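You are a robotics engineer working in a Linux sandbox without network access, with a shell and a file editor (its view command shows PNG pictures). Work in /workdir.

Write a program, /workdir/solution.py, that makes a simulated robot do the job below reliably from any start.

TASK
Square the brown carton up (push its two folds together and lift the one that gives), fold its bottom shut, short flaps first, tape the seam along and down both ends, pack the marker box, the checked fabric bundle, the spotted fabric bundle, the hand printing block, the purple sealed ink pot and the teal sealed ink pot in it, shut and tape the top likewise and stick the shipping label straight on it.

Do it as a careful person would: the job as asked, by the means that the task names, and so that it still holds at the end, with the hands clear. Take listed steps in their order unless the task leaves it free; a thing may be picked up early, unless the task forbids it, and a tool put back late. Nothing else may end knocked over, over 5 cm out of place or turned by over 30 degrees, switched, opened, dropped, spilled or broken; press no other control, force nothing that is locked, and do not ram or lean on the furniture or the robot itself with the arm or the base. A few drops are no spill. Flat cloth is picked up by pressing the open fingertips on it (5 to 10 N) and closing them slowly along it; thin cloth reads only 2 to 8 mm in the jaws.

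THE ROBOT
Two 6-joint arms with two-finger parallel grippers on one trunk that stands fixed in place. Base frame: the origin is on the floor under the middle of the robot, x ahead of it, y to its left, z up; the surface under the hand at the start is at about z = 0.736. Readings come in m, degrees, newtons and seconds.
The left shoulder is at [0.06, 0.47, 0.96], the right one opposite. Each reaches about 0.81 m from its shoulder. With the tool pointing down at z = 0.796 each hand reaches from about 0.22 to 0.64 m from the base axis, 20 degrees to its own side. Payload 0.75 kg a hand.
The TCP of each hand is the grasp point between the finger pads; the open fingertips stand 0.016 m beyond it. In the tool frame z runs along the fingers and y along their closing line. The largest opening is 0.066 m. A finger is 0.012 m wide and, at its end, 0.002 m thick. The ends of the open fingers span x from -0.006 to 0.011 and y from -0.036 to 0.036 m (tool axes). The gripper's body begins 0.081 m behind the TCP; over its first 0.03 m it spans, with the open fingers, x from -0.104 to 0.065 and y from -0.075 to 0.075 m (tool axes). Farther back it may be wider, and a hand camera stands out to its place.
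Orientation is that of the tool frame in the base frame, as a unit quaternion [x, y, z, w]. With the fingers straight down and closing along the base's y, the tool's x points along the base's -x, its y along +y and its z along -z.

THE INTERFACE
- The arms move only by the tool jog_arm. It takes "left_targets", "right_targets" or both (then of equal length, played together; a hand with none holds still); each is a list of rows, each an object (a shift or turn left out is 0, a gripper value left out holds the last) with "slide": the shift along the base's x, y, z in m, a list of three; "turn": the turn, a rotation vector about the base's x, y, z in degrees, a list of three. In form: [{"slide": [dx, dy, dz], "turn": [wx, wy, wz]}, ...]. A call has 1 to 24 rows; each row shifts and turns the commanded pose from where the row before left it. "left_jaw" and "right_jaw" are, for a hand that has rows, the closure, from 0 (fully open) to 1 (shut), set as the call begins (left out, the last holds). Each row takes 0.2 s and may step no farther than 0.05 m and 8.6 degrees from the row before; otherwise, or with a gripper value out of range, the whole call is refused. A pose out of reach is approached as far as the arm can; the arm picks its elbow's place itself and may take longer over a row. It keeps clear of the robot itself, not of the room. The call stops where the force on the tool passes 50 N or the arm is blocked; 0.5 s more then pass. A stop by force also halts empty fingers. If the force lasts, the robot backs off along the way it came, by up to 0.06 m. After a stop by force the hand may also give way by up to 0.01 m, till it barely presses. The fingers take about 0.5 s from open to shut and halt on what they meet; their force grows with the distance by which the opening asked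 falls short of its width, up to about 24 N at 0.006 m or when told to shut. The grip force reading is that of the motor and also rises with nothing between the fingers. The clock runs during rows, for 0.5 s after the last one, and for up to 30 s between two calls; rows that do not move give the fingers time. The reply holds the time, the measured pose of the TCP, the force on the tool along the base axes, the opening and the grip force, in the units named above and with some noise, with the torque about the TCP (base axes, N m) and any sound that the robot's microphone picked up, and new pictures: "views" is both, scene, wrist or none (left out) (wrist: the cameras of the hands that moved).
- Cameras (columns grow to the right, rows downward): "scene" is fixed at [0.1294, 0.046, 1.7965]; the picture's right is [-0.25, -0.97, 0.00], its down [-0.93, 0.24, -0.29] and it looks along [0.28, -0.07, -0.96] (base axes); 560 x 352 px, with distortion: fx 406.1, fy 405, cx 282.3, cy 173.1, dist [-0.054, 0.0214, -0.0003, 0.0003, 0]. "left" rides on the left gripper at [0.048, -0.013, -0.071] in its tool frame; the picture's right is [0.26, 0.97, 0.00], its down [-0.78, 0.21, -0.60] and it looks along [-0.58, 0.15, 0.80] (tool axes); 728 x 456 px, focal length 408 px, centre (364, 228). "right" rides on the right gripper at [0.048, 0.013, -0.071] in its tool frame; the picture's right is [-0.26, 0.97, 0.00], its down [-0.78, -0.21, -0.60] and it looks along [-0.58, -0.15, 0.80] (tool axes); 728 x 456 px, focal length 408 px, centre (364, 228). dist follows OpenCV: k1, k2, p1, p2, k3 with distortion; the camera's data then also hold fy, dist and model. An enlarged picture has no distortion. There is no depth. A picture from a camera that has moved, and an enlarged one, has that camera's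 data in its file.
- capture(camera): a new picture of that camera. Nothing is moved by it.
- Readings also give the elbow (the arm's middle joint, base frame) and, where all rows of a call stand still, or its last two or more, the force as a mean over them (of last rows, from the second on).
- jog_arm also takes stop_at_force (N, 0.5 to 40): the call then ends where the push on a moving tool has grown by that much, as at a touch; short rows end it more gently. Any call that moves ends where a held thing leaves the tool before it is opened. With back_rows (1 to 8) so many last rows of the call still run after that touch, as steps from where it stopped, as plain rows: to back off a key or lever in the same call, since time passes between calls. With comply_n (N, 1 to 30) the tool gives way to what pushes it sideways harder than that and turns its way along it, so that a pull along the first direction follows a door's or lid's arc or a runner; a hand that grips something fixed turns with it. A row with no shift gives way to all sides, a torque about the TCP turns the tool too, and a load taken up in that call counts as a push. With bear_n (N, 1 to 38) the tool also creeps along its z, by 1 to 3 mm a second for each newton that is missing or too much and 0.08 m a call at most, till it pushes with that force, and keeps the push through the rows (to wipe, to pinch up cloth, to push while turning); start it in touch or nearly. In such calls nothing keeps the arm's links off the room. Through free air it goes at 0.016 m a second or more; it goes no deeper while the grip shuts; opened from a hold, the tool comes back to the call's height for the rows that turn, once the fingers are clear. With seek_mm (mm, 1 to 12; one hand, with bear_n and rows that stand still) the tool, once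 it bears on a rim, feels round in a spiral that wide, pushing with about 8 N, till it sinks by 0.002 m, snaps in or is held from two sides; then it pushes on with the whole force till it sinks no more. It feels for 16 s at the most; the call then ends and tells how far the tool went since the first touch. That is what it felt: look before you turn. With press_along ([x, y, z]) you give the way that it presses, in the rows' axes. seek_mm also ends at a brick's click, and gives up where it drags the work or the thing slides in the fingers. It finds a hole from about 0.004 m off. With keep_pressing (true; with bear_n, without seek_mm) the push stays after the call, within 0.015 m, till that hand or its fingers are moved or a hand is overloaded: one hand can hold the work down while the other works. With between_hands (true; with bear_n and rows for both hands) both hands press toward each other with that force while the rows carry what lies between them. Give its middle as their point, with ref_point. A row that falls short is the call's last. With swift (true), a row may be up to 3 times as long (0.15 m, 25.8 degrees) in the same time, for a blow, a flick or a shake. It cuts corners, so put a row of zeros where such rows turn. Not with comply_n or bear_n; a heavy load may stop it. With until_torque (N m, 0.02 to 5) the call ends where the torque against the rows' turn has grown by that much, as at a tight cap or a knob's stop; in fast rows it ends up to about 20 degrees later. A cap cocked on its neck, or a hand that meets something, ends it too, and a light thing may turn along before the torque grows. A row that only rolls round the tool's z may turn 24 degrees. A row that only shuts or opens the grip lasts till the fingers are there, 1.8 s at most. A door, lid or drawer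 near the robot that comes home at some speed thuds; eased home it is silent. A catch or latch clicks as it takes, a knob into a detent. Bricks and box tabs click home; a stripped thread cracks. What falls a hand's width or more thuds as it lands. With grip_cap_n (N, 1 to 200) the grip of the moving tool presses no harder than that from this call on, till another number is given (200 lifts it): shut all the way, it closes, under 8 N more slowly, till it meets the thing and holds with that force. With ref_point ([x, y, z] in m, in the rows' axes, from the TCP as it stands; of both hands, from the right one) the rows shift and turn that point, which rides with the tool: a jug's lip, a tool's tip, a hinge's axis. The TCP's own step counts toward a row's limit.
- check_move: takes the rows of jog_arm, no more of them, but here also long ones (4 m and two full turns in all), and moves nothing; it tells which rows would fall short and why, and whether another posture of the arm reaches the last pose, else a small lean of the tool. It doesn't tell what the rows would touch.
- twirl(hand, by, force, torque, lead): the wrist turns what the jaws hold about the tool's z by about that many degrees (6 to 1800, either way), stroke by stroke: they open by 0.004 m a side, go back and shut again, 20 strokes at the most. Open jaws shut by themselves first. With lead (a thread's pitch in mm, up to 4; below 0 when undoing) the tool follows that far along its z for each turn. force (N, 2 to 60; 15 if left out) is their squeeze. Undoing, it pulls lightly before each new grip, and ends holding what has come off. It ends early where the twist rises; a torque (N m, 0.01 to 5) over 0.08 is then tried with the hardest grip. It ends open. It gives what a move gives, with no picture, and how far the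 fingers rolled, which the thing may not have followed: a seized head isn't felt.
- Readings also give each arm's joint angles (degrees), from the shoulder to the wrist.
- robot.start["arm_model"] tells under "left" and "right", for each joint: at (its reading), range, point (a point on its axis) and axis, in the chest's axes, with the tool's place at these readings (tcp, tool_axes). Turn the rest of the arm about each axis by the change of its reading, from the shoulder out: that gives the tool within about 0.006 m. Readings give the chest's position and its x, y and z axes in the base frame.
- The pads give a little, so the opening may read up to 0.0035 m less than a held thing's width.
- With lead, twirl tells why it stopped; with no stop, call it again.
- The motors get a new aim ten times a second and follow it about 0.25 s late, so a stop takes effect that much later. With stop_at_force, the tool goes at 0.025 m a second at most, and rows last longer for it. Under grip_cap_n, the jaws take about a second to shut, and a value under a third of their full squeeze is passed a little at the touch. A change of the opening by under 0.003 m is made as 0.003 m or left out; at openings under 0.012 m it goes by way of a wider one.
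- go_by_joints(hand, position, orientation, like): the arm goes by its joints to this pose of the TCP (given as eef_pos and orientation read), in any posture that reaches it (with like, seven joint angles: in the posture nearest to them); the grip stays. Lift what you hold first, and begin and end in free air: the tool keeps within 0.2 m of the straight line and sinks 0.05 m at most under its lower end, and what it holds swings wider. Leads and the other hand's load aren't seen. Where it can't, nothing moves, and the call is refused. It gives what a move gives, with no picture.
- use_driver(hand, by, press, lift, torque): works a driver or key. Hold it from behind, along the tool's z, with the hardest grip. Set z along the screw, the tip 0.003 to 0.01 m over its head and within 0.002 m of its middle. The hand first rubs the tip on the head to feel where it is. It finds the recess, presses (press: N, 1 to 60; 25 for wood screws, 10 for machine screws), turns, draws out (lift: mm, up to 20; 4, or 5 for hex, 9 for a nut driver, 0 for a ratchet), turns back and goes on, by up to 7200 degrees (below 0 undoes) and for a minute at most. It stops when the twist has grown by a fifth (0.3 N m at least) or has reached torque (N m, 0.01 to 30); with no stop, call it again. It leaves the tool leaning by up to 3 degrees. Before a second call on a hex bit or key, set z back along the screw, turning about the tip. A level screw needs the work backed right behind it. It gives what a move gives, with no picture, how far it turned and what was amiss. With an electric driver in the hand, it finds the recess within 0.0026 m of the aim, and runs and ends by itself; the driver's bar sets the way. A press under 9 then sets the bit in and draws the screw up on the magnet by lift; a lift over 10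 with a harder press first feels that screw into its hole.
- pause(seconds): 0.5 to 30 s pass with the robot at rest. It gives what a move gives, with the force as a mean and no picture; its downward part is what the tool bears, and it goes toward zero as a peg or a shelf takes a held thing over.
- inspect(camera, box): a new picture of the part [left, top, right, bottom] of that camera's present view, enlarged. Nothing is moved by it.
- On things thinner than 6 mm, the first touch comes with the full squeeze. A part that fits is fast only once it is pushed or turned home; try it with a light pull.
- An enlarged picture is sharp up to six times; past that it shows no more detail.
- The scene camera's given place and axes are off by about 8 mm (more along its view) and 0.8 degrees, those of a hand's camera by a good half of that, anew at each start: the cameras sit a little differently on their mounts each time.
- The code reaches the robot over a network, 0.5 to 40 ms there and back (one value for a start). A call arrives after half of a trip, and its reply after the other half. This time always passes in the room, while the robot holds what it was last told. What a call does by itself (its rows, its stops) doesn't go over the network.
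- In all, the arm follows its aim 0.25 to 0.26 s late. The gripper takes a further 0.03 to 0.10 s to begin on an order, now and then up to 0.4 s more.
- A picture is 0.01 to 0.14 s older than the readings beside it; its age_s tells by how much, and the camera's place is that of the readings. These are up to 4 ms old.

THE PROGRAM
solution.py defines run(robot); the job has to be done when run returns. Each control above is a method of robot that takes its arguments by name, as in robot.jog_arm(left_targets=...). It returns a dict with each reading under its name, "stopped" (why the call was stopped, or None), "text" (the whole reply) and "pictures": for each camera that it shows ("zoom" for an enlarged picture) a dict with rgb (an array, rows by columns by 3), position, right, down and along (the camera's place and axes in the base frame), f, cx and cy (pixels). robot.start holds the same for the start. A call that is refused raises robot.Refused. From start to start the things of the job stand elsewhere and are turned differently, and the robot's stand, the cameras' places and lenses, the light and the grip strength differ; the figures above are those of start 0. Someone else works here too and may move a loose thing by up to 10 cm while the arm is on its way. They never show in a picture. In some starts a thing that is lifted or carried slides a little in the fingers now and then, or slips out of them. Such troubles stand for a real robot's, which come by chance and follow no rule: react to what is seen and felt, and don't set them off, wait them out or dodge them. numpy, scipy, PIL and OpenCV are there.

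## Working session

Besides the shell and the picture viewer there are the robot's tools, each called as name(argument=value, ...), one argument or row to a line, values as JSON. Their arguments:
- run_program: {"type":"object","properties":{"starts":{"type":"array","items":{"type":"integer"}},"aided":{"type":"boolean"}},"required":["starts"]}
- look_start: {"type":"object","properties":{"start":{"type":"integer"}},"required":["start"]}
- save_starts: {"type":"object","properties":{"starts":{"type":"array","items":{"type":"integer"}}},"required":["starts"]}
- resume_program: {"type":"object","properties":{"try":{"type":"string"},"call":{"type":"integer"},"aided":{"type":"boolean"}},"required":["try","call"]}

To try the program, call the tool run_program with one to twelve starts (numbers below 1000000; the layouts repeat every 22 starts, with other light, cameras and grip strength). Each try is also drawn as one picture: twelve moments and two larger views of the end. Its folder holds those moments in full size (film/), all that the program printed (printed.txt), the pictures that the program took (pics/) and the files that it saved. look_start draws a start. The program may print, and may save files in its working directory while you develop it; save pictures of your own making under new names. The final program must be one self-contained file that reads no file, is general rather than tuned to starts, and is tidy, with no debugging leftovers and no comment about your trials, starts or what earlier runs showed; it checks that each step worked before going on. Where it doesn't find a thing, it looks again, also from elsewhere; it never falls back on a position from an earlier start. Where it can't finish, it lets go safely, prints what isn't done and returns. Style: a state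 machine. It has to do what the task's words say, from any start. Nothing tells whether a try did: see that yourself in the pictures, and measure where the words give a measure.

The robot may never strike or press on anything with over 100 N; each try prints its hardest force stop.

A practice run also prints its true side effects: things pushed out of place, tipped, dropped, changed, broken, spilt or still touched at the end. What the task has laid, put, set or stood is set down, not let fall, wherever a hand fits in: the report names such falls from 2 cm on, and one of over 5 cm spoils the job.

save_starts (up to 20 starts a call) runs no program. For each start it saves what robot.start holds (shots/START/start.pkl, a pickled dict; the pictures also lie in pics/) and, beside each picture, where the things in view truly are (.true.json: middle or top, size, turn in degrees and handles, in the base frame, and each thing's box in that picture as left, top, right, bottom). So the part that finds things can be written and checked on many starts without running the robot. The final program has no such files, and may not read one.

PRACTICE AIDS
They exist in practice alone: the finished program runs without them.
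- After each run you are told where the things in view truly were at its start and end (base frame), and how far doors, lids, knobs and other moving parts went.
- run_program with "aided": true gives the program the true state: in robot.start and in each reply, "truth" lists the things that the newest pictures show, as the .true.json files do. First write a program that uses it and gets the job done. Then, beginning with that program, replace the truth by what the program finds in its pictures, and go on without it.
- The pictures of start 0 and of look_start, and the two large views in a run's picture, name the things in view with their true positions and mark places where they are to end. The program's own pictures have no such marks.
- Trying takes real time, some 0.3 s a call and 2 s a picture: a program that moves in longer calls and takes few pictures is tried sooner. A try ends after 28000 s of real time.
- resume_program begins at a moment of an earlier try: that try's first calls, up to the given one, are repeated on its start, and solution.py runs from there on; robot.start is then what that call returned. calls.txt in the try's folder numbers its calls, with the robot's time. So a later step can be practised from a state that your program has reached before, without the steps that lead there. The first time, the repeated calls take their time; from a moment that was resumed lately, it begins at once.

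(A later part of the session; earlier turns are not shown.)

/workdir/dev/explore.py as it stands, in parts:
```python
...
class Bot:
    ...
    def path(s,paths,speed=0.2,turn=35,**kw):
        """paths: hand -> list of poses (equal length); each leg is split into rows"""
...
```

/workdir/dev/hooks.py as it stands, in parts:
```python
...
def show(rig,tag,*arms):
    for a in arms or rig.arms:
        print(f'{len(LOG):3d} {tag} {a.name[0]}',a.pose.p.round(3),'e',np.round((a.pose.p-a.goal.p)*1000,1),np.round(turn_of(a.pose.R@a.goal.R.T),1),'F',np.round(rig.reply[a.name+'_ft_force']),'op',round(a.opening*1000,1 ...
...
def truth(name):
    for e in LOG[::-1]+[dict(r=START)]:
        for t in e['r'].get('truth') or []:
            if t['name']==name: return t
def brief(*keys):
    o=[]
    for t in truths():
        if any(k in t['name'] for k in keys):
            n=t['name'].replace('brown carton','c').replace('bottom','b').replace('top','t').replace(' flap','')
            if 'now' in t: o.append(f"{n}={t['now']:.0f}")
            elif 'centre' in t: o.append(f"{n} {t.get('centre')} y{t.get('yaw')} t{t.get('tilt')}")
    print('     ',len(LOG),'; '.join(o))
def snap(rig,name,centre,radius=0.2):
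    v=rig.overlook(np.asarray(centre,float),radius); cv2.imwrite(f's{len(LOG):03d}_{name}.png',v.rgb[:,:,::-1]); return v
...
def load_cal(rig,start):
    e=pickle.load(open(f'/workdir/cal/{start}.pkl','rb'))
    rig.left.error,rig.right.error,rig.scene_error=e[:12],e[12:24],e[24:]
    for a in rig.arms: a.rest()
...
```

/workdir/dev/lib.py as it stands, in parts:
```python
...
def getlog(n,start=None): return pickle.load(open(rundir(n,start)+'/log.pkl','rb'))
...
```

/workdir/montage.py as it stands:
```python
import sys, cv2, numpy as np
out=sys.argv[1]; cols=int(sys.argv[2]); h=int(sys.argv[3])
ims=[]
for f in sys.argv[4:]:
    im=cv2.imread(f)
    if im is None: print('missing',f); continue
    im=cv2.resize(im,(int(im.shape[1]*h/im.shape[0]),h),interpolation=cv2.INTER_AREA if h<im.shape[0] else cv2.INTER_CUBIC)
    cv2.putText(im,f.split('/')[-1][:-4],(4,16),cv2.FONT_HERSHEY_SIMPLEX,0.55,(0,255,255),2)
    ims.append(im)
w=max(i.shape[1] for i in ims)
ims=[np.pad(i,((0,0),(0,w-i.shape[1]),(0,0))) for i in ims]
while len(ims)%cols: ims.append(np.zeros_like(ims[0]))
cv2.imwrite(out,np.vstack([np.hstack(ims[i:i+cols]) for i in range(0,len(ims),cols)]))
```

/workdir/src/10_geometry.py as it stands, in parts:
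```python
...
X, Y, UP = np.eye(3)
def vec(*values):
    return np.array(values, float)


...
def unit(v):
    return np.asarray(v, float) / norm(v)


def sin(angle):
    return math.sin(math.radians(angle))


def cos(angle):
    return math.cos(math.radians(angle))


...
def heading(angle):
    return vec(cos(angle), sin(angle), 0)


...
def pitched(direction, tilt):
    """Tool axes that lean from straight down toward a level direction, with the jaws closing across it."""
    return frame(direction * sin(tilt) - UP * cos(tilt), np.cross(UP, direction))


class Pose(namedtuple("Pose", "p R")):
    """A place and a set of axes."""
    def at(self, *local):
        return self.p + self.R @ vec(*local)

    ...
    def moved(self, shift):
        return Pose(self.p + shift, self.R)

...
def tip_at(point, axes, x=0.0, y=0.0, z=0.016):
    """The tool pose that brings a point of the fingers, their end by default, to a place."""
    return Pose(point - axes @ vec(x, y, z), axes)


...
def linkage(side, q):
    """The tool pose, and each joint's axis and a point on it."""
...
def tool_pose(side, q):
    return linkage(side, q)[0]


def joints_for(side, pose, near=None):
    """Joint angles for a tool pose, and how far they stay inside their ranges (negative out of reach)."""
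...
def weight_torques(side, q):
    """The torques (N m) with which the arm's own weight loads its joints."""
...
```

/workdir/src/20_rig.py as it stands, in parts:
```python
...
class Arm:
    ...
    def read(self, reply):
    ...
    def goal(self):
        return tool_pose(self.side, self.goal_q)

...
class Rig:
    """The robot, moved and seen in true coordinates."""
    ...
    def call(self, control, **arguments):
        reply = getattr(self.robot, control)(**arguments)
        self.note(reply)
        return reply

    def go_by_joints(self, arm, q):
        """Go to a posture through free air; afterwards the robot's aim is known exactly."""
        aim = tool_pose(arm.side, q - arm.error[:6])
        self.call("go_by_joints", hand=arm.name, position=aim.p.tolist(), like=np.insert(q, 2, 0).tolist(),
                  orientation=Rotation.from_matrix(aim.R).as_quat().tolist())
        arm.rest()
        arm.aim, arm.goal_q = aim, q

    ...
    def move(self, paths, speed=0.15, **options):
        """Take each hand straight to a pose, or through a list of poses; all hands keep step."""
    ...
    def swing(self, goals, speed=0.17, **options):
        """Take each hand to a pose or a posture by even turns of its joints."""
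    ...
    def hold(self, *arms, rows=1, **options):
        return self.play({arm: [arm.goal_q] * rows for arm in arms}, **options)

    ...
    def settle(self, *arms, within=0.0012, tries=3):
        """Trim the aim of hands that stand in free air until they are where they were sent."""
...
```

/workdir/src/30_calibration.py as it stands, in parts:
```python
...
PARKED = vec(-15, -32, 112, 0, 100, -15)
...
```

```bash
cd /workdir; cat src/20_rig.py; cat src/30_calibration.py
```

```text
# ----------------------------------------------------------------- cameras

class View:
    """A picture and the pose of its camera, whose axes are right, down and along."""

    def __init__(self, picture, pose):
        self.rgb, self.pose = picture["rgb"], pose
        self.f = vec(picture["f"], picture.get("fy") or picture["f"])
        self.centre = vec(picture["cx"], picture["cy"]) - 0.5
        self.dist = picture.get("dist")

    def project(self, points):
        d = self.pose.local(points)
        xy = d[..., :2] / np.maximum(d[..., 2:], 1e-3)
        if self.dist is not None:
            r2 = (xy ** 2).sum(-1, keepdims=True)
            xy = xy * (1 + r2 * (self.dist[0] + r2 * self.dist[1]))
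        return self.centre + self.f * xy

    def rays(self, pixels):
        xy = (np.asarray(pixels, float) - self.centre) / self.f
        if self.dist is not None:
            r2 = (xy ** 2).sum(-1, keepdims=True)
            xy = xy / (1 + r2 * (self.dist[0] + r2 * self.dist[1]))
        return np.concatenate([xy, np.ones_like(xy[..., :1])], -1) @ self.pose.R.T

    def at_height(self, pixels, z):
        rays = self.rays(pixels)
        return self.pose.p + rays * ((z - self.pose.p[2]) / rays[..., 2:])

    def shows(self, pixels, border=2):
        rows, columns = self.rgb.shape[:2]
        return ((pixels >= border) & (pixels <= vec(columns, rows) - 1 - border)).all(-1)


def stated_pose(picture):
    u, _, vt = np.linalg.svd(np.column_stack([picture["right"], picture["down"], picture["along"]]))
    return Pose(np.array(picture["position"], float), u @ vt)


def scene_camera(stated, error):
    return Pose(stated.p + error[:3], turned(error[3:]) @ stated.R)


def hand_camera(side, q, stated, error):
    """Where a hand's camera truly is; `error` holds the joints' zero errors and the shift and turn of its mount."""
    on_tool = tool_pose(side, q).inverse().then(stated)
    return tool_pose(side, q + error[:6]).then(Pose(on_tool.p + error[6:9], turned(error[9:]) @ on_tool.R))


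# -------------------------------------------------------------------- arms

class Arm:
    """One arm: its readings, corrected to true poses, and what it has been told."""

    SAG = vec(0, 0.22, -0.17, 0, 0, 0), vec(0, 0.146, 0.162, 0.69, 0.16, 0.66)
    FRICTION = vec(0.1, 0.2, 0.16, 0.1, 0.2, 0.19), vec(0, 0.083, 0.079, 0.2, 0.064, 0)

    def __init__(self, name, side):
        self.name, self.side = name, side
        self.error = np.zeros(12)
        self.trim = np.zeros(6)
        self.driven = np.zeros(6)
        self.reading = self.read_q = self.opening = self.aim = self.goal_q = None

    def read(self, reply):
        name = self.name
        self.reading = Pose(np.array(reply[name + "_eef_pos"], float),
                            Rotation.from_quat(reply[name + "_orientation"]).as_matrix())
        coarse = np.delete(reply[name + "_joint angles"], 2)
        fine = joints_for(self.side, self.reading, coarse)[0]
        self.read_q = fine if abs(coarse[4]) > 8 else np.r_[fine[:3], coarse[3:]]
        self.opening = reply[name + "_opening"]

    @property
    def q(self):
        return self.read_q + self.error[:6]

    @property
    def pose(self):
        return tool_pose(self.side, self.q)

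    @property
    def goal(self):
        return tool_pose(self.side, self.goal_q)

    def rest(self):
        """Take note that the robot now aims at the pose where the arm stands."""
        self.aim, self.goal_q = self.reading, self.q
        self.trim, self.driven = np.zeros(6), np.zeros(6)

    def row_to(self, q):
        """The row that brings the joints to q, in spite of their sag and friction."""
        self.driven = np.clip(self.driven + (q - self.goal_q) / 0.1, -1, 1)
        load = weight_torques(self.side, q)
        lead = (self.FRICTION[0] + self.FRICTION[1] * np.abs(load)) * self.driven - self.SAG[0] - self.SAG[1] * load
        aim = tool_pose(self.side, q - self.error[:6] + lead + self.trim)
        row = {"slide": (aim.p - self.aim.p).tolist(), "turn": turn_of(aim.R @ self.aim.R.T).tolist()}
        self.aim, self.goal_q = aim, q
        return row


class Rig:
    """The robot, moved and seen in true coordinates."""

    ROW_TIME, MAX_ROWS, MAX_SLIDE, MAX_TURN = 0.2, 24, 0.034, 6.0

    def __init__(self, robot):
        self.robot = robot
        self.left, self.right = self.arms = Arm("left", 1), Arm("right", -1)
        self.scene_error = np.zeros(6)
        self.scene_picture = robot.start["pictures"]["scene"]
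        self.reply = None
        self.note(robot.start)
        for arm in self.arms:
            arm.rest()

    def note(self, reply):
        if "left_eef_pos" in reply:
            self.reply = reply
            for arm in self.arms:
                arm.read(reply)

    def call(self, control, **arguments):
        reply = getattr(self.robot, control)(**arguments)
        self.note(reply)
        return reply

    def go_by_joints(self, arm, q):
        """Go to a posture through free air; afterwards the robot's aim is known exactly."""
        aim = tool_pose(arm.side, q - arm.error[:6])
        self.call("go_by_joints", hand=arm.name, position=aim.p.tolist(), like=np.insert(q, 2, 0).tolist(),
                  orientation=Rotation.from_matrix(aim.R).as_quat().tolist())
        arm.rest()
        arm.aim, arm.goal_q = aim, q

    def play(self, tracks, jaws=None, **options):
        """Play joint tracks of equal length, a row for each entry. Returns why the robot stopped, or None."""
        options.update({arm.name + "_jaw": closure for arm, closure in (jaws or {}).items()})
        length = len(next(iter(tracks.values())))
        calls = math.ceil(length / self.MAX_ROWS)
        for part in np.array_split(np.arange(length), calls):
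            rows = {arm.name + "_targets": [arm.row_to(track[i]) for i in part] for arm, track in tracks.items()}
            stopped = self.call("jog_arm", **rows, **options)["stopped"]
            if stopped:
                for arm in tracks:
                    arm.rest()
                return stopped
        return None

    def rows_for(self, a, b, speed):
        slide = min(self.MAX_SLIDE, speed * self.ROW_TIME)
        turn = min(self.MAX_TURN, max(2.0, slide * 230))
        return math.ceil(max(norm(b.p - a.p) / slide, norm(turn_of(b.R @ a.R.T)) / turn, 1e-9))

    def move(self, paths, speed=0.15, **options):
        """Take each hand straight to a pose, or through a list of poses; all hands keep step."""
        paths = {arm: [arm.goal] + ([path] if isinstance(path, Pose) else list(path)) for arm, path in paths.items()}
        tracks = {arm: [arm.goal_q] for arm in paths}
        for leg in range(1, len(next(iter(paths.values())))):
            rows = max(self.rows_for(path[leg - 1], path[leg], speed) for path in paths.values())
            for arm, path in paths.items():
                for row in range(1, rows + 1):
                    q, margin = joints_for(arm.side, path[leg - 1].toward(path[leg], row / rows), tracks[arm][-1])
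                    if margin < 0:
                        raise Trouble(f"the {arm.name} hand cannot reach {np.round(path[leg].p, 2)}")
                    tracks[arm].append(q)
        return self.play({arm: track[1:] for arm, track in tracks.items()}, **options)

    def swing(self, goals, speed=0.17, **options):
        """Take each hand to a pose or a posture by even turns of its joints."""
        ends = {}
        for arm, goal in goals.items():
            ends[arm], margin = joints_for(arm.side, goal) if isinstance(goal, Pose) else (goal, 0)
            if margin < 0:
                raise Trouble(f"the {arm.name} hand cannot reach {np.round(goal.p, 2)}")
        rows = 1
        for arm, end in ends.items():
            poses = [tool_pose(arm.side, q) for q in np.linspace(arm.goal_q, end, 7)]
            pace = max(self.rows_for(a, a.toward(b, 6), speed) if norm(turn_of(b.R @ a.R.T)) < 29
                       else 6 * self.rows_for(a, b, speed) for a, b in zip(poses, poses[1:]))
            rows = max(rows, pace, math.ceil(np.abs(end - arm.goal_q).max() / 8))
        return self.play({arm: np.linspace(arm.goal_q, end, rows + 1)[1:] for arm, end in ends.items()}, **options)

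    def hold(self, *arms, rows=1, **options):
        return self.play({arm: [arm.goal_q] * rows for arm in arms}, **options)

    def grip(self, closures, **options):
        return self.hold(*closures, rows=3, jaws=closures, **options)

    def settle(self, *arms, within=0.0012, tries=3):
        """Trim the aim of hands that stand in free air until they are where they were sent."""
        for _ in range(tries):
            off = [arm for arm in arms if norm(arm.pose.p - arm.goal.p) > within]
            if not off:
                return
            for arm in off:
                miss = arm.goal_q - arm.q
                wanting = np.abs(miss) > vec(0.06, 0.08, 0.08, 0.25, 0.2, 0.4)
                arm.trim = np.clip(arm.trim + 0.85 * miss * wanting, -3, 3)
                arm.driven = np.where(wanting, np.sign(miss), arm.driven)
            self.hold(*off)

    def view_of(self, picture, arm=None):
        stated = stated_pose(picture)
        if arm is None:
            return View(picture, scene_camera(stated, self.scene_error))
        return View(picture, hand_camera(arm.side, arm.read_q, stated, arm.error))

    def look(self, arm):
        return self.view_of(self.call("capture", camera=arm.name)["pictures"][arm.name], arm)

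    def enlarge(self, centre, radius):
        """The scene camera's picture of what lies within a radius of a point, as the robot gives it."""
        whole = self.view_of(self.scene_picture)
        size = vec(*whole.rgb.shape[1::-1])
        half = np.minimum(whole.f[0] * radius / norm(centre - whole.pose.p) * size / size[1], size / 2)
        middle = np.clip(whole.project(centre), half, size - half)
        box = [int(round(v)) for v in (*(middle - half), *(middle + half))]
        return self.call("inspect", camera="scene", box=box)["pictures"]["zoom"]

    def overlook(self, centre, radius):
        return self.view_of(self.enlarge(centre, radius))


# ------------------------------------------------------------- calibration
# The joints' zeros and the cameras' mounts are off. They are found by matching features between pictures
# taken in many postures and adjusting the errors and the features' places until all pictures agree.

PARKED = vec(-15, -32, 112, 0, 100, -15)
SURVEY = np.array([
    (-9, 14, 120, 77, 86, -42), (-4, 2, 143, 104, 63, -46), (-14, -16, 131, 91, 54, 63), (-9, -1, 125, 105, 50, 69),
    (31, 24, 50, 43, 93, 77), (22, 36, 33, 45, 107, 78), (62, -4, 92, -28, 63, 138), (61, -5, 146, -101, 52, 37),
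    (36, 45, 27, -16, 111, -37), (49, 23, 47, -20, 96, -109), (69, -2, 98, -75, 71, -126),
    (62, -13, 131, -98, 40, -118), (25, -10, 105, 0, 70, 0), (5, 0, 100, 10, 100, -20)], float)
ERROR_SPREAD = np.r_[np.tile([4.0] * 5 + [2.0] + [0.004] * 3 + [0.4] * 3, 2), [0.008] * 3 + [0.8] * 3]


class Shot:
    """A picture's features, and how its camera's pose follows from the errors (left arm, right arm, scene)."""

    def __init__(self, picture, arm=None):
        self.picture, self.stated = picture, stated_pose(picture)
        self.side, self.q = (arm.side, arm.read_q) if arm else (0, None)
        self.columns = {1: slice(0, 12), -1: slice(12, 24), 0: slice(24, 30)}[self.side]
        grey = cv2.cvtColor(picture["rgb"], cv2.COLOR_RGB2GRAY)
        grey = cv2.convertScaleAbs(grey, alpha=220 / max(np.percentile(grey, 99), 60))
        lit = cv2.erode(cv2.morphologyEx(grey, cv2.MORPH_CLOSE, np.ones((15, 15), np.uint8)), np.ones((9, 9), np.uint8))
        points, marks = cv2.SIFT_create(1500, contrastThreshold=0.025).detectAndCompute(grey, np.uint8(lit > 50))
        pixels = np.array([point.pt for point in points]).reshape(-1, 2) + 0.25
        self.xy = (pixels - vec(picture["cx"], picture["cy"])) / picture["f"]
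        self.marks = np.sqrt(marks / marks.sum(1, keepdims=True)) if len(points) else np.zeros((0, 128))

    def pose(self, errors):
        if self.side:
            return hand_camera(self.side, self.q, self.stated, errors[self.columns])
        return scene_camera(self.stated, errors[self.columns])

    def slopes(self, errors):
        """How the camera shifts and turns (in radians) with each error."""
        slopes, degree = np.zeros((6, 30)), math.radians(1)
        if self.side:
            tool, axes, points = linkage(self.side, self.q + errors[self.columns][:6])
            none = np.zeros((3, 3))
            slopes[:, self.columns] = np.block([[np.cross(axes, self.pose(errors).p - points).T * degree, tool.R, none],
                                                [axes.T * degree, none, tool.R * degree]])
        else:
            slopes[:, self.columns] = np.diag([1, 1, 1, degree, degree, degree])
        return slopes

    def rays(self, errors):
        rays = np.c_[self.xy, np.ones(len(self.xy))] @ self.pose(errors).R.T
        return rays / np.linalg.norm(rays, axis=1, keepdims=True)

    def view(self, errors):
        return View(self.picture, self.pose(errors))


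def matches(a, b, errors):
    """Pairs of features that look alike and fit one relative pose of the two cameras."""
    if min(len(a.xy), len(b.xy)) < 10 or a.side == b.side == 0:
        return []
    likeness = a.marks @ b.marks.T
    best = np.argpartition(-likeness, 1, axis=1)[:, :2]
    gaps = np.sqrt(np.maximum(2 - 2 * np.take_along_axis(likeness, best, 1), 0))
    mutual = likeness.argmax(0)[best[:, 0]] == np.arange(len(best))
    i = np.flatnonzero(mutual & (gaps[:, 0] < 0.75 * gaps[:, 1]))
    j = best[i, 0]
    across = np.cross(a.rays(errors)[i], b.rays(errors)[j])
    near = np.abs(across @ (a.pose(errors).p - b.pose(errors).p)) < 0.1 * np.linalg.norm(across, axis=1)
    i, j = i[near], j[near]
    if len(i) < 10:
        return []
    fitting = cv2.findEssentialMat(a.xy[i], b.xy[j], np.eye(3), cv2.RANSAC, 0.999, 0.0025)[1]
    if fitting is None or np.count_nonzero(fitting) < 10:
        return []
    return zip(i[fitting.ravel() > 0], j[fitting.ravel() > 0])


def landmarks(shots, errors):
    """Places of features seen in several shots, and their sightings as rows (shot, landmark, x, y)."""
    first = np.cumsum([0] + [len(shot.xy) for shot in shots])
    links = np.array([(first[m] + i, first[n] + j) for m, a in enumerate(shots) for n, b in enumerate(shots[:m])
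                      for i, j in matches(a, b, errors)]).reshape(-1, 2)
    graph = sparse.coo_matrix((np.ones(len(links)), links.T), shape=(first[-1], first[-1]))
    group = sparse.csgraph.connected_components(graph, directed=False)[1]
    owner = np.repeat(np.arange(len(shots)), np.diff(first))
    xy, rays = np.vstack([shot.xy for shot in shots]), np.vstack([shot.rays(errors) for shot in shots])
    eyes = np.array([shot.pose(errors).p for shot in shots])[owner]
    places, sightings = [], []
    for label in np.flatnonzero(np.bincount(group) >= 3):
        members = np.flatnonzero(group == label)
        across = np.eye(3) - rays[members, :, None] * rays[members, None, :]
        if len(set(owner[members])) < len(members) or np.linalg.eigvalsh(across.sum(0))[0] < 0.02:
            continue
        place = np.linalg.solve(across.sum(0), np.einsum("nij,nj->i", across, eyes[members]))
        if 0.2 < place[0] < 1.3 and 0.6 < place[2] < 1.4:
            sightings += [(owner[k], len(places), *xy[k]) for k in members]
            places.append(place)
    return np.array(places), np.array(sightings).reshape(-1, 4)


def adjust(shots):
    """The errors that make the shots agree, and the number of well fitting sightings in each shot."""
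    errors = np.zeros(30)
    places, sightings = landmarks(shots, errors)
    if len(places) < 30:
        return errors, np.zeros(len(shots))
    shot_of, place_of = sightings[:, :2].astype(int).T
    sharpness = np.array([min(shot.picture["f"], 700) for shot in shots])[shot_of]
    for step in range(30):
        poses = [shot.pose(errors) for shot in shots]
        axes = np.array([pose.R for pose in poses])[shot_of]
        offset = places[place_of] - np.array([pose.p for pose in poses])[shot_of]
        seen = np.einsum("nji,nj->ni", axes, offset)
        depth = np.maximum(seen[:, 2:], 0.03)
        miss = (seen[:, :2] / depth - sightings[:, 2:]) * sharpness[:, None]
        weight = 1 / (1 + (miss ** 2).sum(1) / max(1.2, 40 * 0.75 ** step) ** 2)
        lens = np.concatenate([np.broadcast_to(np.eye(2), (len(seen), 2, 2)), -(seen[:, :2] / depth)[..., None]], 2)
        by_place = np.einsum("nab,ncb->nac", lens, axes) * (sharpness[:, None] / depth)[..., None]
        by_pose = np.concatenate([-by_place, np.cross(by_place, offset[:, None])], 2)
        by_error = by_pose @ np.array([shot.slopes(errors) for shot in shots])[shot_of]
        slopes = np.concatenate([by_place, by_error, miss[..., None]], 2)
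        own = np.zeros((len(places), 3, 34))
        np.add.at(own, place_of, np.einsum("n,nai,naj->nij", weight, by_place, slopes))
        solved = np.linalg.solve(own[:, :, :3] + 10 * np.eye(3), own[:, :, 3:])
        reduced = (np.einsum("n,nai,naj->ij", weight, by_error, slopes[..., 3:], optimize=True)
                   - np.einsum("pai,paj->ij", own[:, :, 3:33], solved))
        prior = 4 / ERROR_SPREAD ** 2
        change = -np.linalg.solve(reduced[:, :30] + np.diag(prior), reduced[:, 30] + prior * errors)
        errors = errors + change
        places = places - solved[:, :, 30] - solved[:, :, :30] @ change
    return errors, np.bincount(shot_of[np.linalg.norm(miss, axis=1) < 2], minlength=len(shots))


def survey(rig, postures):
    """Shots from both hands in the given postures, then from the scene camera with the arms parked."""
    shots = []
    for q in postures:
        rig.swing({arm: q for arm in rig.arms})
        rig.hold(*rig.arms, rows=2, views="wrist")
        shots += [Shot(rig.reply["pictures"][arm.name], arm) for arm in rig.arms]
    rig.swing({arm: PARKED for arm in rig.arms})
    for centre in ((0.77, 0.1, 0.86), (0.77, -0.1, 0.86), (0.55, 0.32, 0.75), (0.38, 0.32, 0.75), (0.43, -0.05, 0.75),
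                   (0.45, -0.45, 0.78), (0.7, -0.55, 0.78), (0.87, 0.48, 0.78)):
        shots.append(Shot(rig.enlarge(vec(*centre), 0.13)))
    return shots
```

```bash
cd /workdir; cat dev/hooks.py dev/mk.sh dev/sheet.sh dev/lib.py dev/s1.py dev/c1.py; ls runs
```

```text
import pickle, os, time
np.set_printoptions(precision=4,suppress=True,linewidth=200)
_call=Rig.call
LOG=[]
def _logged(self,control,**kw):
    r=_call(self,control,**kw)
    LOG.append(dict(n=len(LOG)+1,name=control,kw=kw,goal={a.name:a.goal_q for a in self.arms},aim={a.name:tuple(a.aim) for a in self.arms},err={a.name:a.error for a in self.arms},scene_err=self.scene_error,q={a.name:a.read_q for a in self.arms},
        r={k:v for k,v in r.items() if k!='pictures'},pics={k:{a:b for a,b in v.items() if a!='rgb'} for k,v in (r.get('pictures') or {}).items()}))
    if r.get('stopped'): print(len(LOG),'STOPPED',r['stopped'][:150])
    t=r.get('text','')
    for line in t.split('\n'):
        if 'sound' in line or 'heard' in line or 'short' in line: print(len(LOG),'NOTE',line[:150])
    return r
Rig.call=_logged
def savelog(): pickle.dump(LOG,open('log.pkl','wb'))
def show(rig,tag,*arms):
    for a in arms or rig.arms:
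        print(f'{len(LOG):3d} {tag} {a.name[0]}',a.pose.p.round(3),'e',np.round((a.pose.p-a.goal.p)*1000,1),np.round(turn_of(a.pose.R@a.goal.R.T),1),'F',np.round(rig.reply[a.name+'_ft_force']),'op',round(a.opening*1000,1))
def truths():
    for e in LOG[::-1]:
        if e['r'].get('truth'): return e['r']['truth']
    return START['truth']
def truth(name):
    for e in LOG[::-1]+[dict(r=START)]:
        for t in e['r'].get('truth') or []:
            if t['name']==name: return t
def brief(*keys):
    o=[]
    for t in truths():
        if any(k in t['name'] for k in keys):
            n=t['name'].replace('brown carton','c').replace('bottom','b').replace('top','t').replace(' flap','')
            if 'now' in t: o.append(f"{n}={t['now']:.0f}")
            elif 'centre' in t: o.append(f"{n} {t.get('centre')} y{t.get('yaw')} t{t.get('tilt')}")
    print('     ',len(LOG),'; '.join(o))
def snap(rig,name,centre,radius=0.2):
    v=rig.overlook(np.asarray(centre,float),radius); cv2.imwrite(f's{len(LOG):03d}_{name}.png',v.rgb[:,:,::-1]); return v
def wsnap(rig,name,arm):
    v=rig.look(arm); cv2.imwrite(f's{len(LOG):03d}_{name}.png',v.rgb[:,:,::-1]); return v
def load_cal(rig,start):
    e=pickle.load(open(f'/workdir/cal/{start}.pkl','rb'))
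    rig.left.error,rig.right.error,rig.scene_error=e[:12],e[12:24],e[24:]
    for a in rig.arms: a.rest()
def run(robot):
    global START
    START=robot.start
    if 'scene' not in (robot.start.get('pictures') or {}):
        robot.start['pictures']=robot.capture(camera='scene')['pictures']; LOG.append(dict(n=1,name='capture',r={},pics={}))
    try: main(robot)
    finally: savelog()
#!/bin/bash
cd /workdir/dev; cat ../src/*.py hooks.py "$@" > ../solution.py
#!/bin/bash
# sheet.sh cols height [run]
cd /workdir; d=${3:-$(ls -dt runs/* | head -1)}; python3 montage.py tmp/m.png ${1:-3} ${2:-330} $d/s*.png
import glob as _g
exec(''.join(open(f).read() for f in sorted(_g.glob('/workdir/src/*.py'))))
import json,pickle,glob,os,sys,time
np.set_printoptions(precision=4,suppress=True,linewidth=200)
def rundir(n,start=None): return glob.glob(f'/workdir/runs/{int(n):03d}_start{"*" if start is None else start}')[0]
def getlog(n,start=None): return pickle.load(open(rundir(n,start)+'/log.pkl','rb'))
def out(im,name='m'): cv2.imwrite(f'/workdir/tmp/{name}.png',np.ascontiguousarray(im[:,:,::-1]))
def loadpic(f):
    f=f[:-4] if f.endswith('.png') else f
    p=json.load(open(f+'.json'))
    p={k:(np.array(v) if isinstance(v,list) else v) for k,v in p.items()}
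    p['rgb']=cv2.imread(f+'.png')[:,:,::-1].copy()
    return p
def tile(ims,cols):
    h=max(i.shape[0] for i in ims);w=max(i.shape[1] for i in ims)
    ims=[np.pad(i,((0,h-i.shape[0]),(0,w-i.shape[1]),(0,0))) for i in ims]
    while len(ims)%cols: ims.append(np.zeros_like(ims[0]))
    return np.vstack([np.hstack(ims[i:i+cols]) for i in range(0,len(ims),cols)])

def main(robot):
    rig=Rig(robot); load_cal(rig,0); L,R=rig.arms
    for a in rig.arms: rig.go_by_joints(a,PARKED)
    c=truth('brown carton'); C=np.array(c['centre']); C[2]=c['foot_top_z'][0]
    v=heading(c['yaw']+90-0.4); u=np.cross(UP,v)
    C=C-v*0.02
    def poses(th,gapL,gapR,shift):
        FL=C+u*(0.12-shift); FR=FL-u*(0.24+0.17*cos(th))+UP*(0.17*sin(th)+0.004)
        tl=np.interp(th,[2,20,90],[10,10,44]); tr=np.interp(th,[2,20,90],[12,14,25])
        a=tip_at(FL+u*gapL,pitched(-u,tl),x=-0.005); a=a.moved(UP*(C[2]+0.0035-a.at(0.0095,0,0.016)[2]))
        return a,tip_at(FR-u*gapR-UP*np.interp(th,[2,40],[0.004,0.014]),pitched(u,tr),x=-0.005)
    a,b=poses(2,0.008,0.008,0)
    rig.swing({L:a.moved(UP*0.12),R:b.moved(UP*0.12)},jaws={L:1,R:1})
    rig.move({L:a.moved(UP*0.01),R:b.moved(UP*0.01)},speed=0.1); rig.settle(L,R)
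    rig.move({L:a,R:b},speed=0.03); show(rig,'down')
    for g in (0.002,-0.002,-0.006):
        a,b=poses(2,g,g,0); rig.move({L:a,R:b},speed=0.02,views='scene'); show(rig,'in'); brief('left wall')
    snap(rig,'in',C-u*0.08)
    last=2
    for th in (5,10,20,45,70,90,100):
        P=[poses(t,-0.005,-0.005,0.085*(1-cos(t))) for t in np.linspace(last,th,5)[1:]]; last=th
        if rig.move({L:[p[0] for p in P],R:[p[1] for p in P]},speed=0.04,views='scene'): break
        show(rig,f'th{th}'); brief('left wall')
        if th in (20,70,100): snap(rig,f'th{th}',C-u*0.08)
        if th==20 and truth('brown carton left wall')['now']<5: return
    rig.move({R:R.goal.moved(-u*0.08+UP*0.05)},speed=0.05,views='scene'); brief('left wall','right wall')
    rig.call('pause',seconds=5); snap(rig,'free',C-u*0.08); brief('left wall','right wall')

def main(robot):
    rig=Rig(robot)
    for a in rig.arms: rig.go_by_joints(a,PARKED)
    shots=survey(rig,SURVEY)
    t=time.time(); errors,counts=adjust(shots)
    print(time.time()-t,counts); print(errors.reshape(-1,6))
    pickle.dump([(s.picture,s.side,s.q) for s in shots],open('shots.pkl','wb')); pickle.dump(errors,open('errors.pkl','wb'))
    rig.left.error,rig.right.error,rig.scene_error=errors[:12],errors[12:24],errors[24:]
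    for a in rig.arms: a.goal_q=a.goal_q+a.error[:6]
    for z in (0.95,0.9,0.93):
        rig.move({a:Pose(vec(0.4,a.side*(z-0.7),z),pitched(-a.side*Y,25)) for a in rig.arms}); show(rig,'mv')
        rig.settle(*rig.arms); show(rig,'st')
002_start8
003_start8
004_start0
005_start0
006_start0
007_start0
008_start0
008_start12
009_start0
010_start0
011_start0
```

View /workdir/start0/pics/000_scene.png

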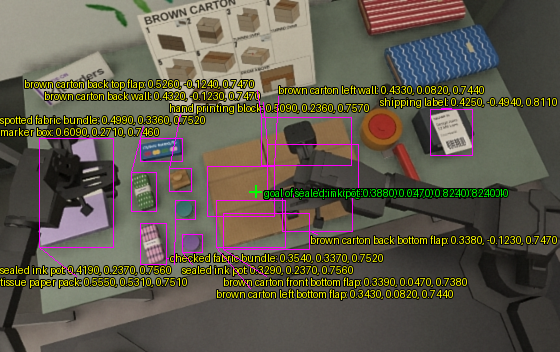

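```bash
cd /workdir; ls runs/011_start0 runs/011_start0/pics | head -60; cat runs/011_start0/printed.txt; cat start0/pics/000_scene.json; python3 -c "
import json
t=json.load(open('/workdir/shots/0/pics/000_scene.true.json')) if __import__('os').path.exists('/workdir/shots/0/pics/000_scene.true.json') else None
print(json.dumps(t)[:6000])"; ls shots/0 shots/0/pics
```

```text
runs/011_start0:
calls.txt
film
film.png
log.pkl
pics
printed.txt
s011_in.png
s015_th20.png
solution.py

runs/011_start0/pics:
000_left.json
000_left.png
000_right.json
000_right.png
000_scene.json
000_scene.png
009_scene.json
009_scene.png
010_scene.json
010_scene.png
011_scene.json
011_scene.png
012_zoom.json
012_zoom.png
013_scene.json
013_scene.png
014_scene.json
014_scene.png
015_scene.json
015_scene.png
016_zoom.json
016_zoom.png
  7 down l [0.413 0.183 0.757] e [-1.   1.  -0.2] [ 0.2  0.1 -0.1] F [-3.  2.  4.] op 0.0
  7 down r [ 0.412 -0.259  0.757] e [ 1.1  1.  -0. ] [ 0.1 -0.2 -0. ] F [-1. -1.  4.] op 0.0
  8 in l [0.415 0.178 0.757] e [1.2 1.8 0.1] [ 0.  -0.1 -0.1] F [-9.  7.  3.] op 0.0
  8 in r [ 0.41  -0.255  0.755] e [-1.1 -1.4 -1.9] [-0.1  0.1 -0.1] F [-8. -3.  3.] op 0.0
      8 c left wall=2
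  9 in l [0.415 0.173 0.758] e [0.8 1.1 0.8] [-0. -0. -0.] F [-9.  7.  3.] op 0.0
  9 in r [ 0.409 -0.251  0.755] e [-1.5 -1.2 -1.8] [-0.1  0.1 -0.1] F [-7. -5.  3.] op 0.0
      9 c left wall=2
 10 in l [0.416 0.172 0.757] e [2.4 4.3 0.3] [0.2 0.1 0.2] F [-10.  10.   3.] op 0.0
 10 in r [ 0.41  -0.25   0.754] e [-0.8 -4.3 -3. ] [-0.3  0.3 -0.6] F [-8. -7.  3.] op 0.0
      10 c left wall=2
 12 th5 l [0.416 0.172 0.757] e [2.5 3.6 0.3] [0.2 0.1 0.2] F [-3.  2.  0.] op 0.0
 12 th5 r [ 0.409 -0.25   0.761] e [-1.6 -3.6 -3.5] [-0.5  0.6 -0.1] F [  9.   4. -10.] op 0.0
      12 c left wall=2
 13 th10 l [0.415 0.17  0.757] e [1.  2.9 0.1] [ 0.1  0.1 -0.1] F [-9.  7.  4.] op 0.0
 13 th10 r [ 0.41  -0.247  0.776] e [-1.1 -1.2 -2.2] [-0.4  0.5 -0.1] F [ 7.  4. -7.] op 0.0
      13 c left wall=2
 14 th20 l [0.415 0.167 0.756] e [ 1.4  3.1 -0.6] [0.1 0.  0.1] F [-8.  7.  3.] op 0.0
 14 th20 r [ 0.41  -0.243  0.801] e [-1.  -0.4 -2.4] [-0.2  0.5 -0.5] F [-1.  0. -8.] op 0.0
      14 c left wall=2
{"position": [0.1294, 0.046, 1.7965], "right": [-0.2503, -0.9682, 0.0], "down": [-0.9254, 0.2393, -0.2938], "along": [0.2845, -0.0736, -0.9559], "f": 406.1, "cx": 282.3, "cy": 173.1, "fy": 405.0, "dist": [-0.054, 0.0214, -0.0003, 0.0003, 0], "model": "radial", "age_s": 0.077}{"time_s": 0.0, "things": [{"name": "brown carton", "centre": [0.433, 0.046, 0.738], "size": [0.24, 0.101, 0.004], "yaw": -90.0, "tilt": 0, "foot_top_z": [0.736, 0.739]}, {"name": "marker box", "centre": [0.609, 0.271, 0.746], "size": [0.11, 0.045, 0.02], "yaw": -94.0, "tilt": 0, "foot_top_z": [0.736, 0.756], "box": [140, 138, 182, 161]}, {"name": "brown carton inside", "top": [0.388, 0.047, 0.824], "size": [0.228, 0.158], "yaw": -90.0}, {"name": "checked fabric bundle", "centre": [0.354, 0.337, 0.752], "size": [0.042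, 0.1, 0.032], "yaw": -85.0, "tilt": 0, "foot_top_z": [0.736, 0.768], "box": [140, 223, 166, 264]}, {"name": "spotted fabric bundle", "centre": [0.499, 0.336, 0.752], "size": [0.042, 0.1, 0.032], "yaw": -85.0, "tilt": 0, "foot_top_z": [0.736, 0.768], "box": [131, 172, 156, 211]}, {"name": "hand printing block", "centre": [0.509, 0.236, 0.757], "size": [0.048, 0.048, 0.043], "yaw": -82.0, "tilt": 0, "foot_top_z": [0.736, 0.779], "box": [169, 168, 191, 191]}, {"name": "sealed ink pot", "centre": [0.329, 0.237, 0.756], "size": [0.044, 0.044, 0.041], "yaw": -70.0, "tilt": 0, "foot_top_z": [0.736, 0.777], "box": [182, 234, 202, 252]}, {"name": "sealed ink pot", "centre": [0.419, 0.237, 0.756], "size": [0.044, 0.044, 0.041], "yaw": -70.0, "tilt": 0, "foot_top_z": [0.736, 0.777], "box": [175, 200, 195, 219]}, {"name": "shipping label", "centre": [0.425, -0.494, 0.811], "size": [0.076, 0.114, 0.0], "yaw": -90.0, "tilt": 0, "foot_top_z": [0.81, 0.812], "box": [430, 109, 472, 155]}, {"name": "brown carton back bottom flap", "centre": [0.338, -0.123, 0.747], "handles": [[0.303, -0.162, 0.747]], "moves": "turns", "axis": [-0.01, -1.0, 0.0], "pivot": [0.381, -0.123, 0.747], "now": 0.0, "shut_open": [90.0, 0.0], "box": [282, 195, 352, 231]}, {"name": "brown carton front bottom flap", "centre": [0.339, 0.047, 0.738], "handles": [[0.304, 0.086, 0.738]], "moves": "turns", "axis": [0.01, 1.0, 0.0], "pivot": [0.382, 0.047, 0.738], "now": 0.0, "shut_open": [90.0, 0.0], "box": [223, 213, 309, 249]}, {"name": "brown carton left bottom flap", "centre": [0.343, 0.082, 0.744], "handles": [[0.308, 0.055, 0.745]], "moves": "turns", "axis": [-0.01, -1.0, 0.03], "pivot": [0.386, 0.082, 0.744], "now": 0.0, "shut_open": [90.0, 0.0], "box": [216, 200, 285, 247]}, {"name": "brown carton back wall", "centre":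 [0.432, -0.123, 0.747], "moves": "turns", "axis": [-1.0, 0.01, 0.0], "pivot": [0.431, -0.243, 0.745], "now": 178.0, "shut_open": [90.0, 0.0], "box": [267, 144, 358, 196]}, {"name": "tissue paper pack", "centre": [0.555, 0.531, 0.751], "size": [0.18, 0.26, 0.03], "yaw": -88.0, "tilt": 0, "foot_top_z": [0.736, 0.766], "box": [39, 138, 113, 247]}, {"name": "brown carton left wall", "centre": [0.433, 0.082, 0.744], "moves": "turns", "axis": [-1.0, 0.01, 0.0], "pivot": [0.433, -0.003, 0.746], "now": 2.0, "shut_open": [90.0, 0.0], "box": [207, 166, 274, 216]}, {"name": "brown carton back top flap", "centre": [0.526, -0.124, 0.747], "handles": [[0.561, -0.124, 0.747]], "moves": "turns", "axis": [0.01, 1.0, 0.0], "pivot": [0.483, -0.124, 0.747], "now": 0.0, "shut_open": [90.0, 0.0], "box": [261, 117, 351, 165]}]}
shots/0:
pics
start.pkl

shots/0/pics:
000_left.json
000_left.png
000_left.true.json
000_right.json
000_right.png
000_right.true.json
000_scene.json
000_scene.png
000_scene.true.json
```

```bash
cd /workdir/dev; cat > k1.py <<'E'
exec(open('lib.py').read())
rows=[]
for n in (7,9,10,11):
    try: log=getlog(n)
    except Exception as e: print(n,e); continue
    for e in log:
        if e['name']!='jog_arm' or 'aim' not in e or e['r'].get('stopped'): continue
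        for name,side in (('left',1),('right',-1)):
            q=e['q'][name]
            if abs(q[4])<15: continue
            qa=joints_for(side,Pose(*e['aim'][name]),q)[0]
            tool,ax,pts=linkage(side,q)
            F=np.array(e['r'][name+'_ft_force']);T=np.array(e['r'][name+'_ft_torque'])
            tau=np.cross(ax,tool.p-pts)@F+ax@T
            rows.append(np.r_[qa-q,tau,weight_torques(side,q)])
rows=np.array(rows);print(len(rows))
for j in range(6):
    A=np.c_[np.radians(rows[:,j]),rows[:,12+j],np.ones(len(rows))]
    c=np.linalg.lstsq(A,rows[:,6+j],rcond=None)[0]
    print(j,c,np.std(A@c-rows[:,6+j]),np.std(rows[:,6+j]),np.abs(rows[:,j]).max())
E
python3 k1.py
```

```text
132
0 [-41.8205   0.       0.4255] 1.0070786053743817 1.0699614694597281 2.9302136322834826
1 [-42.868   -0.161    0.7441] 1.270964299988739 1.432358455536127 1.9909943366460254
2 [-222.6692   -1.1865    1.892 ] 1.5564948981234124 2.7555060804807066 2.749556469397419
3 [15.1029  0.1019 -0.2006] 0.3518290824097584 0.36170690560157676 1.665144349657396
4 [103.9993   1.5697   0.4465] 1.8688120718252907 1.9925380834380755 1.1101355598782732
5 [1.0993 0.2589 0.0005] 0.06259434571766886 0.0631057713929929 1.1523369768308385
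```

```bash
cd /workdir; python3 - <<'E'
import re
s=open('src/20_rig.py').read()
s=s.replace('''    FRICTION = vec(0.1, 0.2, 0.16, 0.1, 0.2, 0.19), vec(0, 0.083, 0.079, 0.2, 0.064, 0)
''','''    FRICTION = vec(0.1, 0.2, 0.16, 0.1, 0.2, 0.19), vec(0, 0.083, 0.079, 0.2, 0.064, 0)
    STIFFNESS = vec(42, 265, 227, 20, 45, 15)
''')
s=s.replace('''        self.driven = np.zeros(6)
        self.reading''','''        self.driven = np.zeros(6)
        self.push = np.zeros(3)
        self.reading''')
s=s.replace('''        aim = tool_pose(self.side, q - self.error[:6] + lead + self.trim)
''','''        tool, axes, points = linkage(self.side, q)
        lead += np.degrees(np.cross(axes, tool.at(0, 0, 0.01) - points) @ self.push / self.STIFFNESS)
        aim = tool_pose(self.side, q - self.error[:6] + lead + self.trim)
''')
open('src/20_rig.py','w').write(s)
E
cat > dev/s1.py <<'E'

def main(robot):
    rig=Rig(robot); load_cal(rig,0); L,R=rig.arms
    for a in rig.arms: rig.go_by_joints(a,PARKED)
    c=truth('brown carton'); C=np.array(c['centre']); C[2]=c['foot_top_z'][0]
    v=heading(c['yaw']+90-0.4); u=np.cross(UP,v)
    C=C-v*0.02
    def poses(th,gapL,gapR,shift):
        FL=C+u*(0.12-shift); FR=FL-u*(0.24+0.17*cos(th))+UP*(0.17*sin(th)+0.004)
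        tl=np.interp(th,[2,20,90],[10,10,44]); tr=np.interp(th,[2,20,90],[12,14,25])
        a=tip_at(FL+u*gapL,pitched(-u,tl),x=-0.005); a=a.moved(UP*(C[2]+0.003-a.at(0.0095,0,0.016)[2]))
        return a,tip_at(FR-u*gapR-UP*np.interp(th,[2,40],[0.004,0.014]),pitched(u,tr),x=-0.005)
    a,b=poses(2,0.008,0.008,0)
    rig.swing({L:a.moved(UP*0.12),R:b.moved(UP*0.12)},jaws={L:1,R:1})
    rig.move({L:a.moved(UP*0.01),R:b.moved(UP*0.01)},speed=0.1); rig.settle(L,R)
    rig.move({L:a,R:b},speed=0.03); show(rig,'down')
    a,b=poses(2,0,0,0); rig.move({L:a,R:b},speed=0.02); 
    for f in (4,8,12):
        L.push=-u*f; R.push=u*f
        rig.hold(L,R,rows=2,views='scene'); show(rig,f'f{f}'); brief('left wall')
    snap(rig,'in',C-u*0.08)
    last=2
    for th in (4,7,10,15,20,45,70,90,100):
        P=[poses(t,0,0,0.085*(1-cos(t))) for t in np.linspace(last,th,5)[1:]]; last=th
        f=np.interp(th,[10,45],[12,5]); d=unit(u*(0.24+0.17*cos(th))-UP*0.17*sin(th)*0)
        L.push=-u*f; R.push=u*f
        if rig.move({L:[p[0] for p in P],R:[p[1] for p in P]},speed=0.04,views='scene'): break
        show(rig,f'th{th}'); brief('left wall')
        if th in (10,20,70,100): snap(rig,f'th{th}',C-u*0.08)
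        if th==20 and truth('brown carton left wall')['now']<5: return
    L.push=R.push=np.zeros(3)
    rig.move({R:R.goal.moved(-u*0.08+UP*0.05)},speed=0.05,views='scene'); brief('left wall','right wall')
    rig.call('pause',seconds=5); snap(rig,'free',C-u*0.08); brief('left wall','right wall')
E
dev/mk.sh s1.py
```

```text
(no output)
```

run_program(
  starts=[0],
  aided=true,
)

```text
start 0: the program ran to its end; ended at 38 s after 28 calls; force stops 0; side effects: kit carton left is still touched; kit carton right bottom is still touched; picture: runs/012_start0/film.png
truly, at the start (base frame, m): brown carton middle [0.433, 0.046, 0.738], turned -90.0 degrees; marker box middle [0.609, 0.271, 0.746], turned -94.0 degrees; brown carton inside top [0.388, 0.047, 0.824], turned -90.0 degrees; checked fabric bundle middle [0.354, 0.337, 0.752], turned -85.0 degrees; spotted fabric bundle middle [0.499, 0.336, 0.752], turned -85.0 degrees; hand printing block middle [0.509, 0.236, 0.757], turned -82.0 degrees; sealed ink pot middle [0.329, 0.237, 0.756], turned -70.0 degrees; sealed ink pot middle [0.419, 0.237, 0.756], turned -70.0 degrees; shipping label middle [0.425, -0.494, 0.811], turned -90.0 degrees; brown carton back bottom flap middle [0.338, -0.123, 0.747], turned to 0.0 degrees (shut 90.0, open 0.0); brown carton front bottom flap middle [0.339, 0.047, 0.738], turned to 0.0 degrees (shut 90.0, open 0.0); brown carton left bottom flap middle [0.343, 0.082, 0.744], turned to 0.0 degrees (shut 90.0, open 0.0); brown carton back wall middle [0.432, -0.123, 0.747], turned to 178.0 degrees (shut 90.0, open 0.0); tissue paper pack middle [0.555, 0.531, 0.751], turned -88.0 degrees; brown carton left wall middle [0.433, 0.082, 0.744],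 turned to 2.0 degrees (shut 90.0, open 0.0); brown carton back top flap middle [0.526, -0.124, 0.747], turned to 0.0 degrees (shut 90.0, open 0.0)
truly, at the end (base frame, m): brown carton middle [0.43, -0.059, 0.788], turned -84.0 degrees; marker box middle [0.609, 0.271, 0.746], turned -94.0 degrees; checked fabric bundle middle [0.354, 0.337, 0.752], turned -85.0 degrees; spotted fabric bundle middle [0.499, 0.336, 0.752], turned -85.0 degrees; hand printing block middle [0.509, 0.236, 0.757], turned -82.0 degrees; sealed ink pot middle [0.329, 0.237, 0.756], turned -70.0 degrees; sealed ink pot middle [0.419, 0.237, 0.756], turned -70.0 degrees; shipping label middle [0.425, -0.494, 0.811], turned -90.0 degrees; brown carton right wall middle [0.45, -0.198, 0.913], turned to 50.3 degrees (shut 90.0, open 0.0); brown carton right bottom flap middle [0.36, -0.203, 0.919], turned to 1.4 degrees (shut 90.0, open 0.0); brown carton left wall middle [0.427, 0.029, 0.827], turned to 50.3 degrees (shut 90.0, open 0.0); brown carton left bottom flap middle [0.337, 0.022, 0.834], turned to 0.0 degrees (shut 90.0, open 0.0); brown carton back wall middle [0.446, -0.11, 0.952], turned to 129.7 degrees (shut 90.0, open 0.0); brown carton back bottom flap middle [0.353, -0.117, 0.959], turned to -0.0 degrees (shut 90.0, open 0.0); brown carton left top flap middle [0.516, 0.035, 0.821], turned to 0.0 degrees (shut 90.0, open 0.0); brown carton right top flap middle [0.539, -0.191, 0.906], turned to -0.0 degrees (shut 90.0, open 0.0)
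truly, parts that move: brown carton back bottom flap turns from 90 (shut) to 0 (open) degrees: 0 at the start, 0 to 0 on the way, -0 at the end; brown carton front bottom flap turns from 90 (shut) to 0 (open) degrees: 0 at the start, 0 to 0 on the way, 0 at the end; brown carton left bottom flap turns from 90 (shut) to 0 (open) degrees: 0 at the start, 0 to 0 on the way, 0 at the end; brown carton back wall turns from 90 (shut) to 0 (open) degrees: 178 at the start, 101.6 to 178 on the way, 129.7 at the end; brown carton left wall turns from 90 (shut) to 0 (open) degrees: 2 at the start, 2 to 78.4 on the way, 50.3 at the end; brown carton back top flap turns from 90 (shut) to 0 (open) degrees: 0 at the start, 0 to 0 on the way, 0 at the end; brown carton front top flap turns from 90 (shut) to 0 (open) degrees: 0 at the start, 0 to 0 on the way, 0 at the end; brown carton left top flap turns from 90 (shut) to 0 (open) degrees: 0 at the start, 0 to 0 on the way, 0 at the end
F [-10.  13.   5.] op 0.0
  9 f4 r [ 0.409 -0.25   0.755] e [-1.9  2.  -1.6] [-0.   0.2 -0.2] F [-5. -8.  5.] op 0.0
      9 c left wall=2
 10 f8 l [0.414 0.172 0.756] e [ 0.4 -2.1 -0.1] [-0.6  0.3  0.5] F [ 1. 15.  4.] op 0.0
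 10 f8 r [ 0.409 -0.25   0.755] e [-1.9  2.2 -1.7] [ 0.   0.3 -0.9] F [ -4. -16.   4.] op 0.0
      10 c left wall=2
 11 f12 l [0.414 0.172 0.756] e [ 0.4 -2.3 -0.2] [-0.8  0.5  1. ] F [-0. 22.  5.] op 0.0
 11 f12 r [ 0.41  -0.25   0.755] e [-1.1  2.1 -1.6] [ 0.6  0.4 -0.9] F [ -1. -22.   6.] op 0.0
      11 c left wall=2
 13 th4 l [0.414 0.171 0.756] e [ 0.5 -2.2 -0.3] [-0.8  0.5  1.2] F [-3. 24.  5.] op 0.0
 13 th4 r [ 0.41  -0.25   0.758] e [-1.2  2.3 -4.1] [ 0.8  0.5 -1.1] F [ 11. -16.  -9.] op 0.0
      13 c left wall=3
 14 th7 l [0.414 0.172 0.756] e [ 0.5 -1.6 -0.3] [-0.8  0.5  1.2] F [-6. 27.  6.] op 0.0
 14 th7 r [ 0.409 -0.249  0.766] e [-1.8  2.3 -4. ] [ 0.8  0.5 -1.1] F [  8. -17.  -9.] op 0.0
      14 c left wall=6
 15 th10 l [0.414 0.172 0.756] e [ 0.5 -1.  -0.3] [-0.8  0.5  1.2] F [-6. 26.  4.] op 0.0
 15 th10 r [ 0.409 -0.248  0.775] e [-2.   2.6 -3.3] [ 0.8  0.5 -1.2] F [  8. -16.  -6.] op 0.0
      15 c left wall=9
 17 th15 l [0.414 0.171 0.756] e [ 0.2  0.1 -0.3] [-0.9  0.5  1.1] F [-5. 24.  6.] op 0.0
 17 th15 r [ 0.407 -0.247  0.786] e [-3.5  2.5 -4.9] [ 0.8  1.1 -1.1] F [ -1. -20.  -6.] op 0.0
      17 c left wall=13
 18 th20 l [0.414 0.171 0.756] e [ 0.2  2.  -0.6] [-1.   0.8  1.2] F [-11.  26.   7.] op 0.0
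 18 th20 r [ 0.41  -0.244  0.802] e [-0.7  3.5 -2.1] [ 1.1  0.5 -1.4] F [  0. -17.  -5.] op 0.0
      18 c left wall=18
 20 th45 l [0.416 0.155 0.756] e [ 1.8  3.1 -1.8] [0.  0.2 0.6] F [2. 9. 4.] op 0.0
 20 th45 r [ 0.415 -0.227  0.865] e [3.9 1.3 5. ] [ 1.  -0.2 -1.1] F [ -1. -10.  -1.] op 0.0
      20 c left wall=44
 21 th70 l [0.412 0.12  0.757] e [-1.9 -3.8 -0.2] [-0.5  0.3 -0. ] F [0. 6. 3.] op 0.0
 21 th70 r [ 0.407 -0.184  0.907] e [-3.9 14.7  8.3] [ 2.  -0.7  0.2] F [-1. -3.  0.] op 0.0
      21 c left wall=78
 23 th90 l [0.402 0.086 0.757] e [-11.   -9.5  -0.1] [-0.3  0.5 -1.1] F [-8.  9.  4.] op 0.0
 23 th90 r [ 0.403 -0.155  0.911] e [-8.5 14.7  2.5] [1.5 0.1 0.8] F [-9. -9.  3.] op 0.0
      23 c left wall=54
 24 th100 l [0.41  0.084 0.755] e [-3.5  3.1 -2.3] [0.1 0.9 0.4] F [-16.  24.  12.] op 0.0
 24 th100 r [ 0.415 -0.155  0.911] e [3.4 0.6 5.1] [ 0.8 -0.9 -0.2] F [-10. -18.   8.] op 0.0
      24 c left wall=54
      26 c right wall=50; c left wall=50
      28 c right wall=50; c left wall=50
```

```bash
cd /workdir; dev/sheet.sh 3 330
```

```text
(no output)
```

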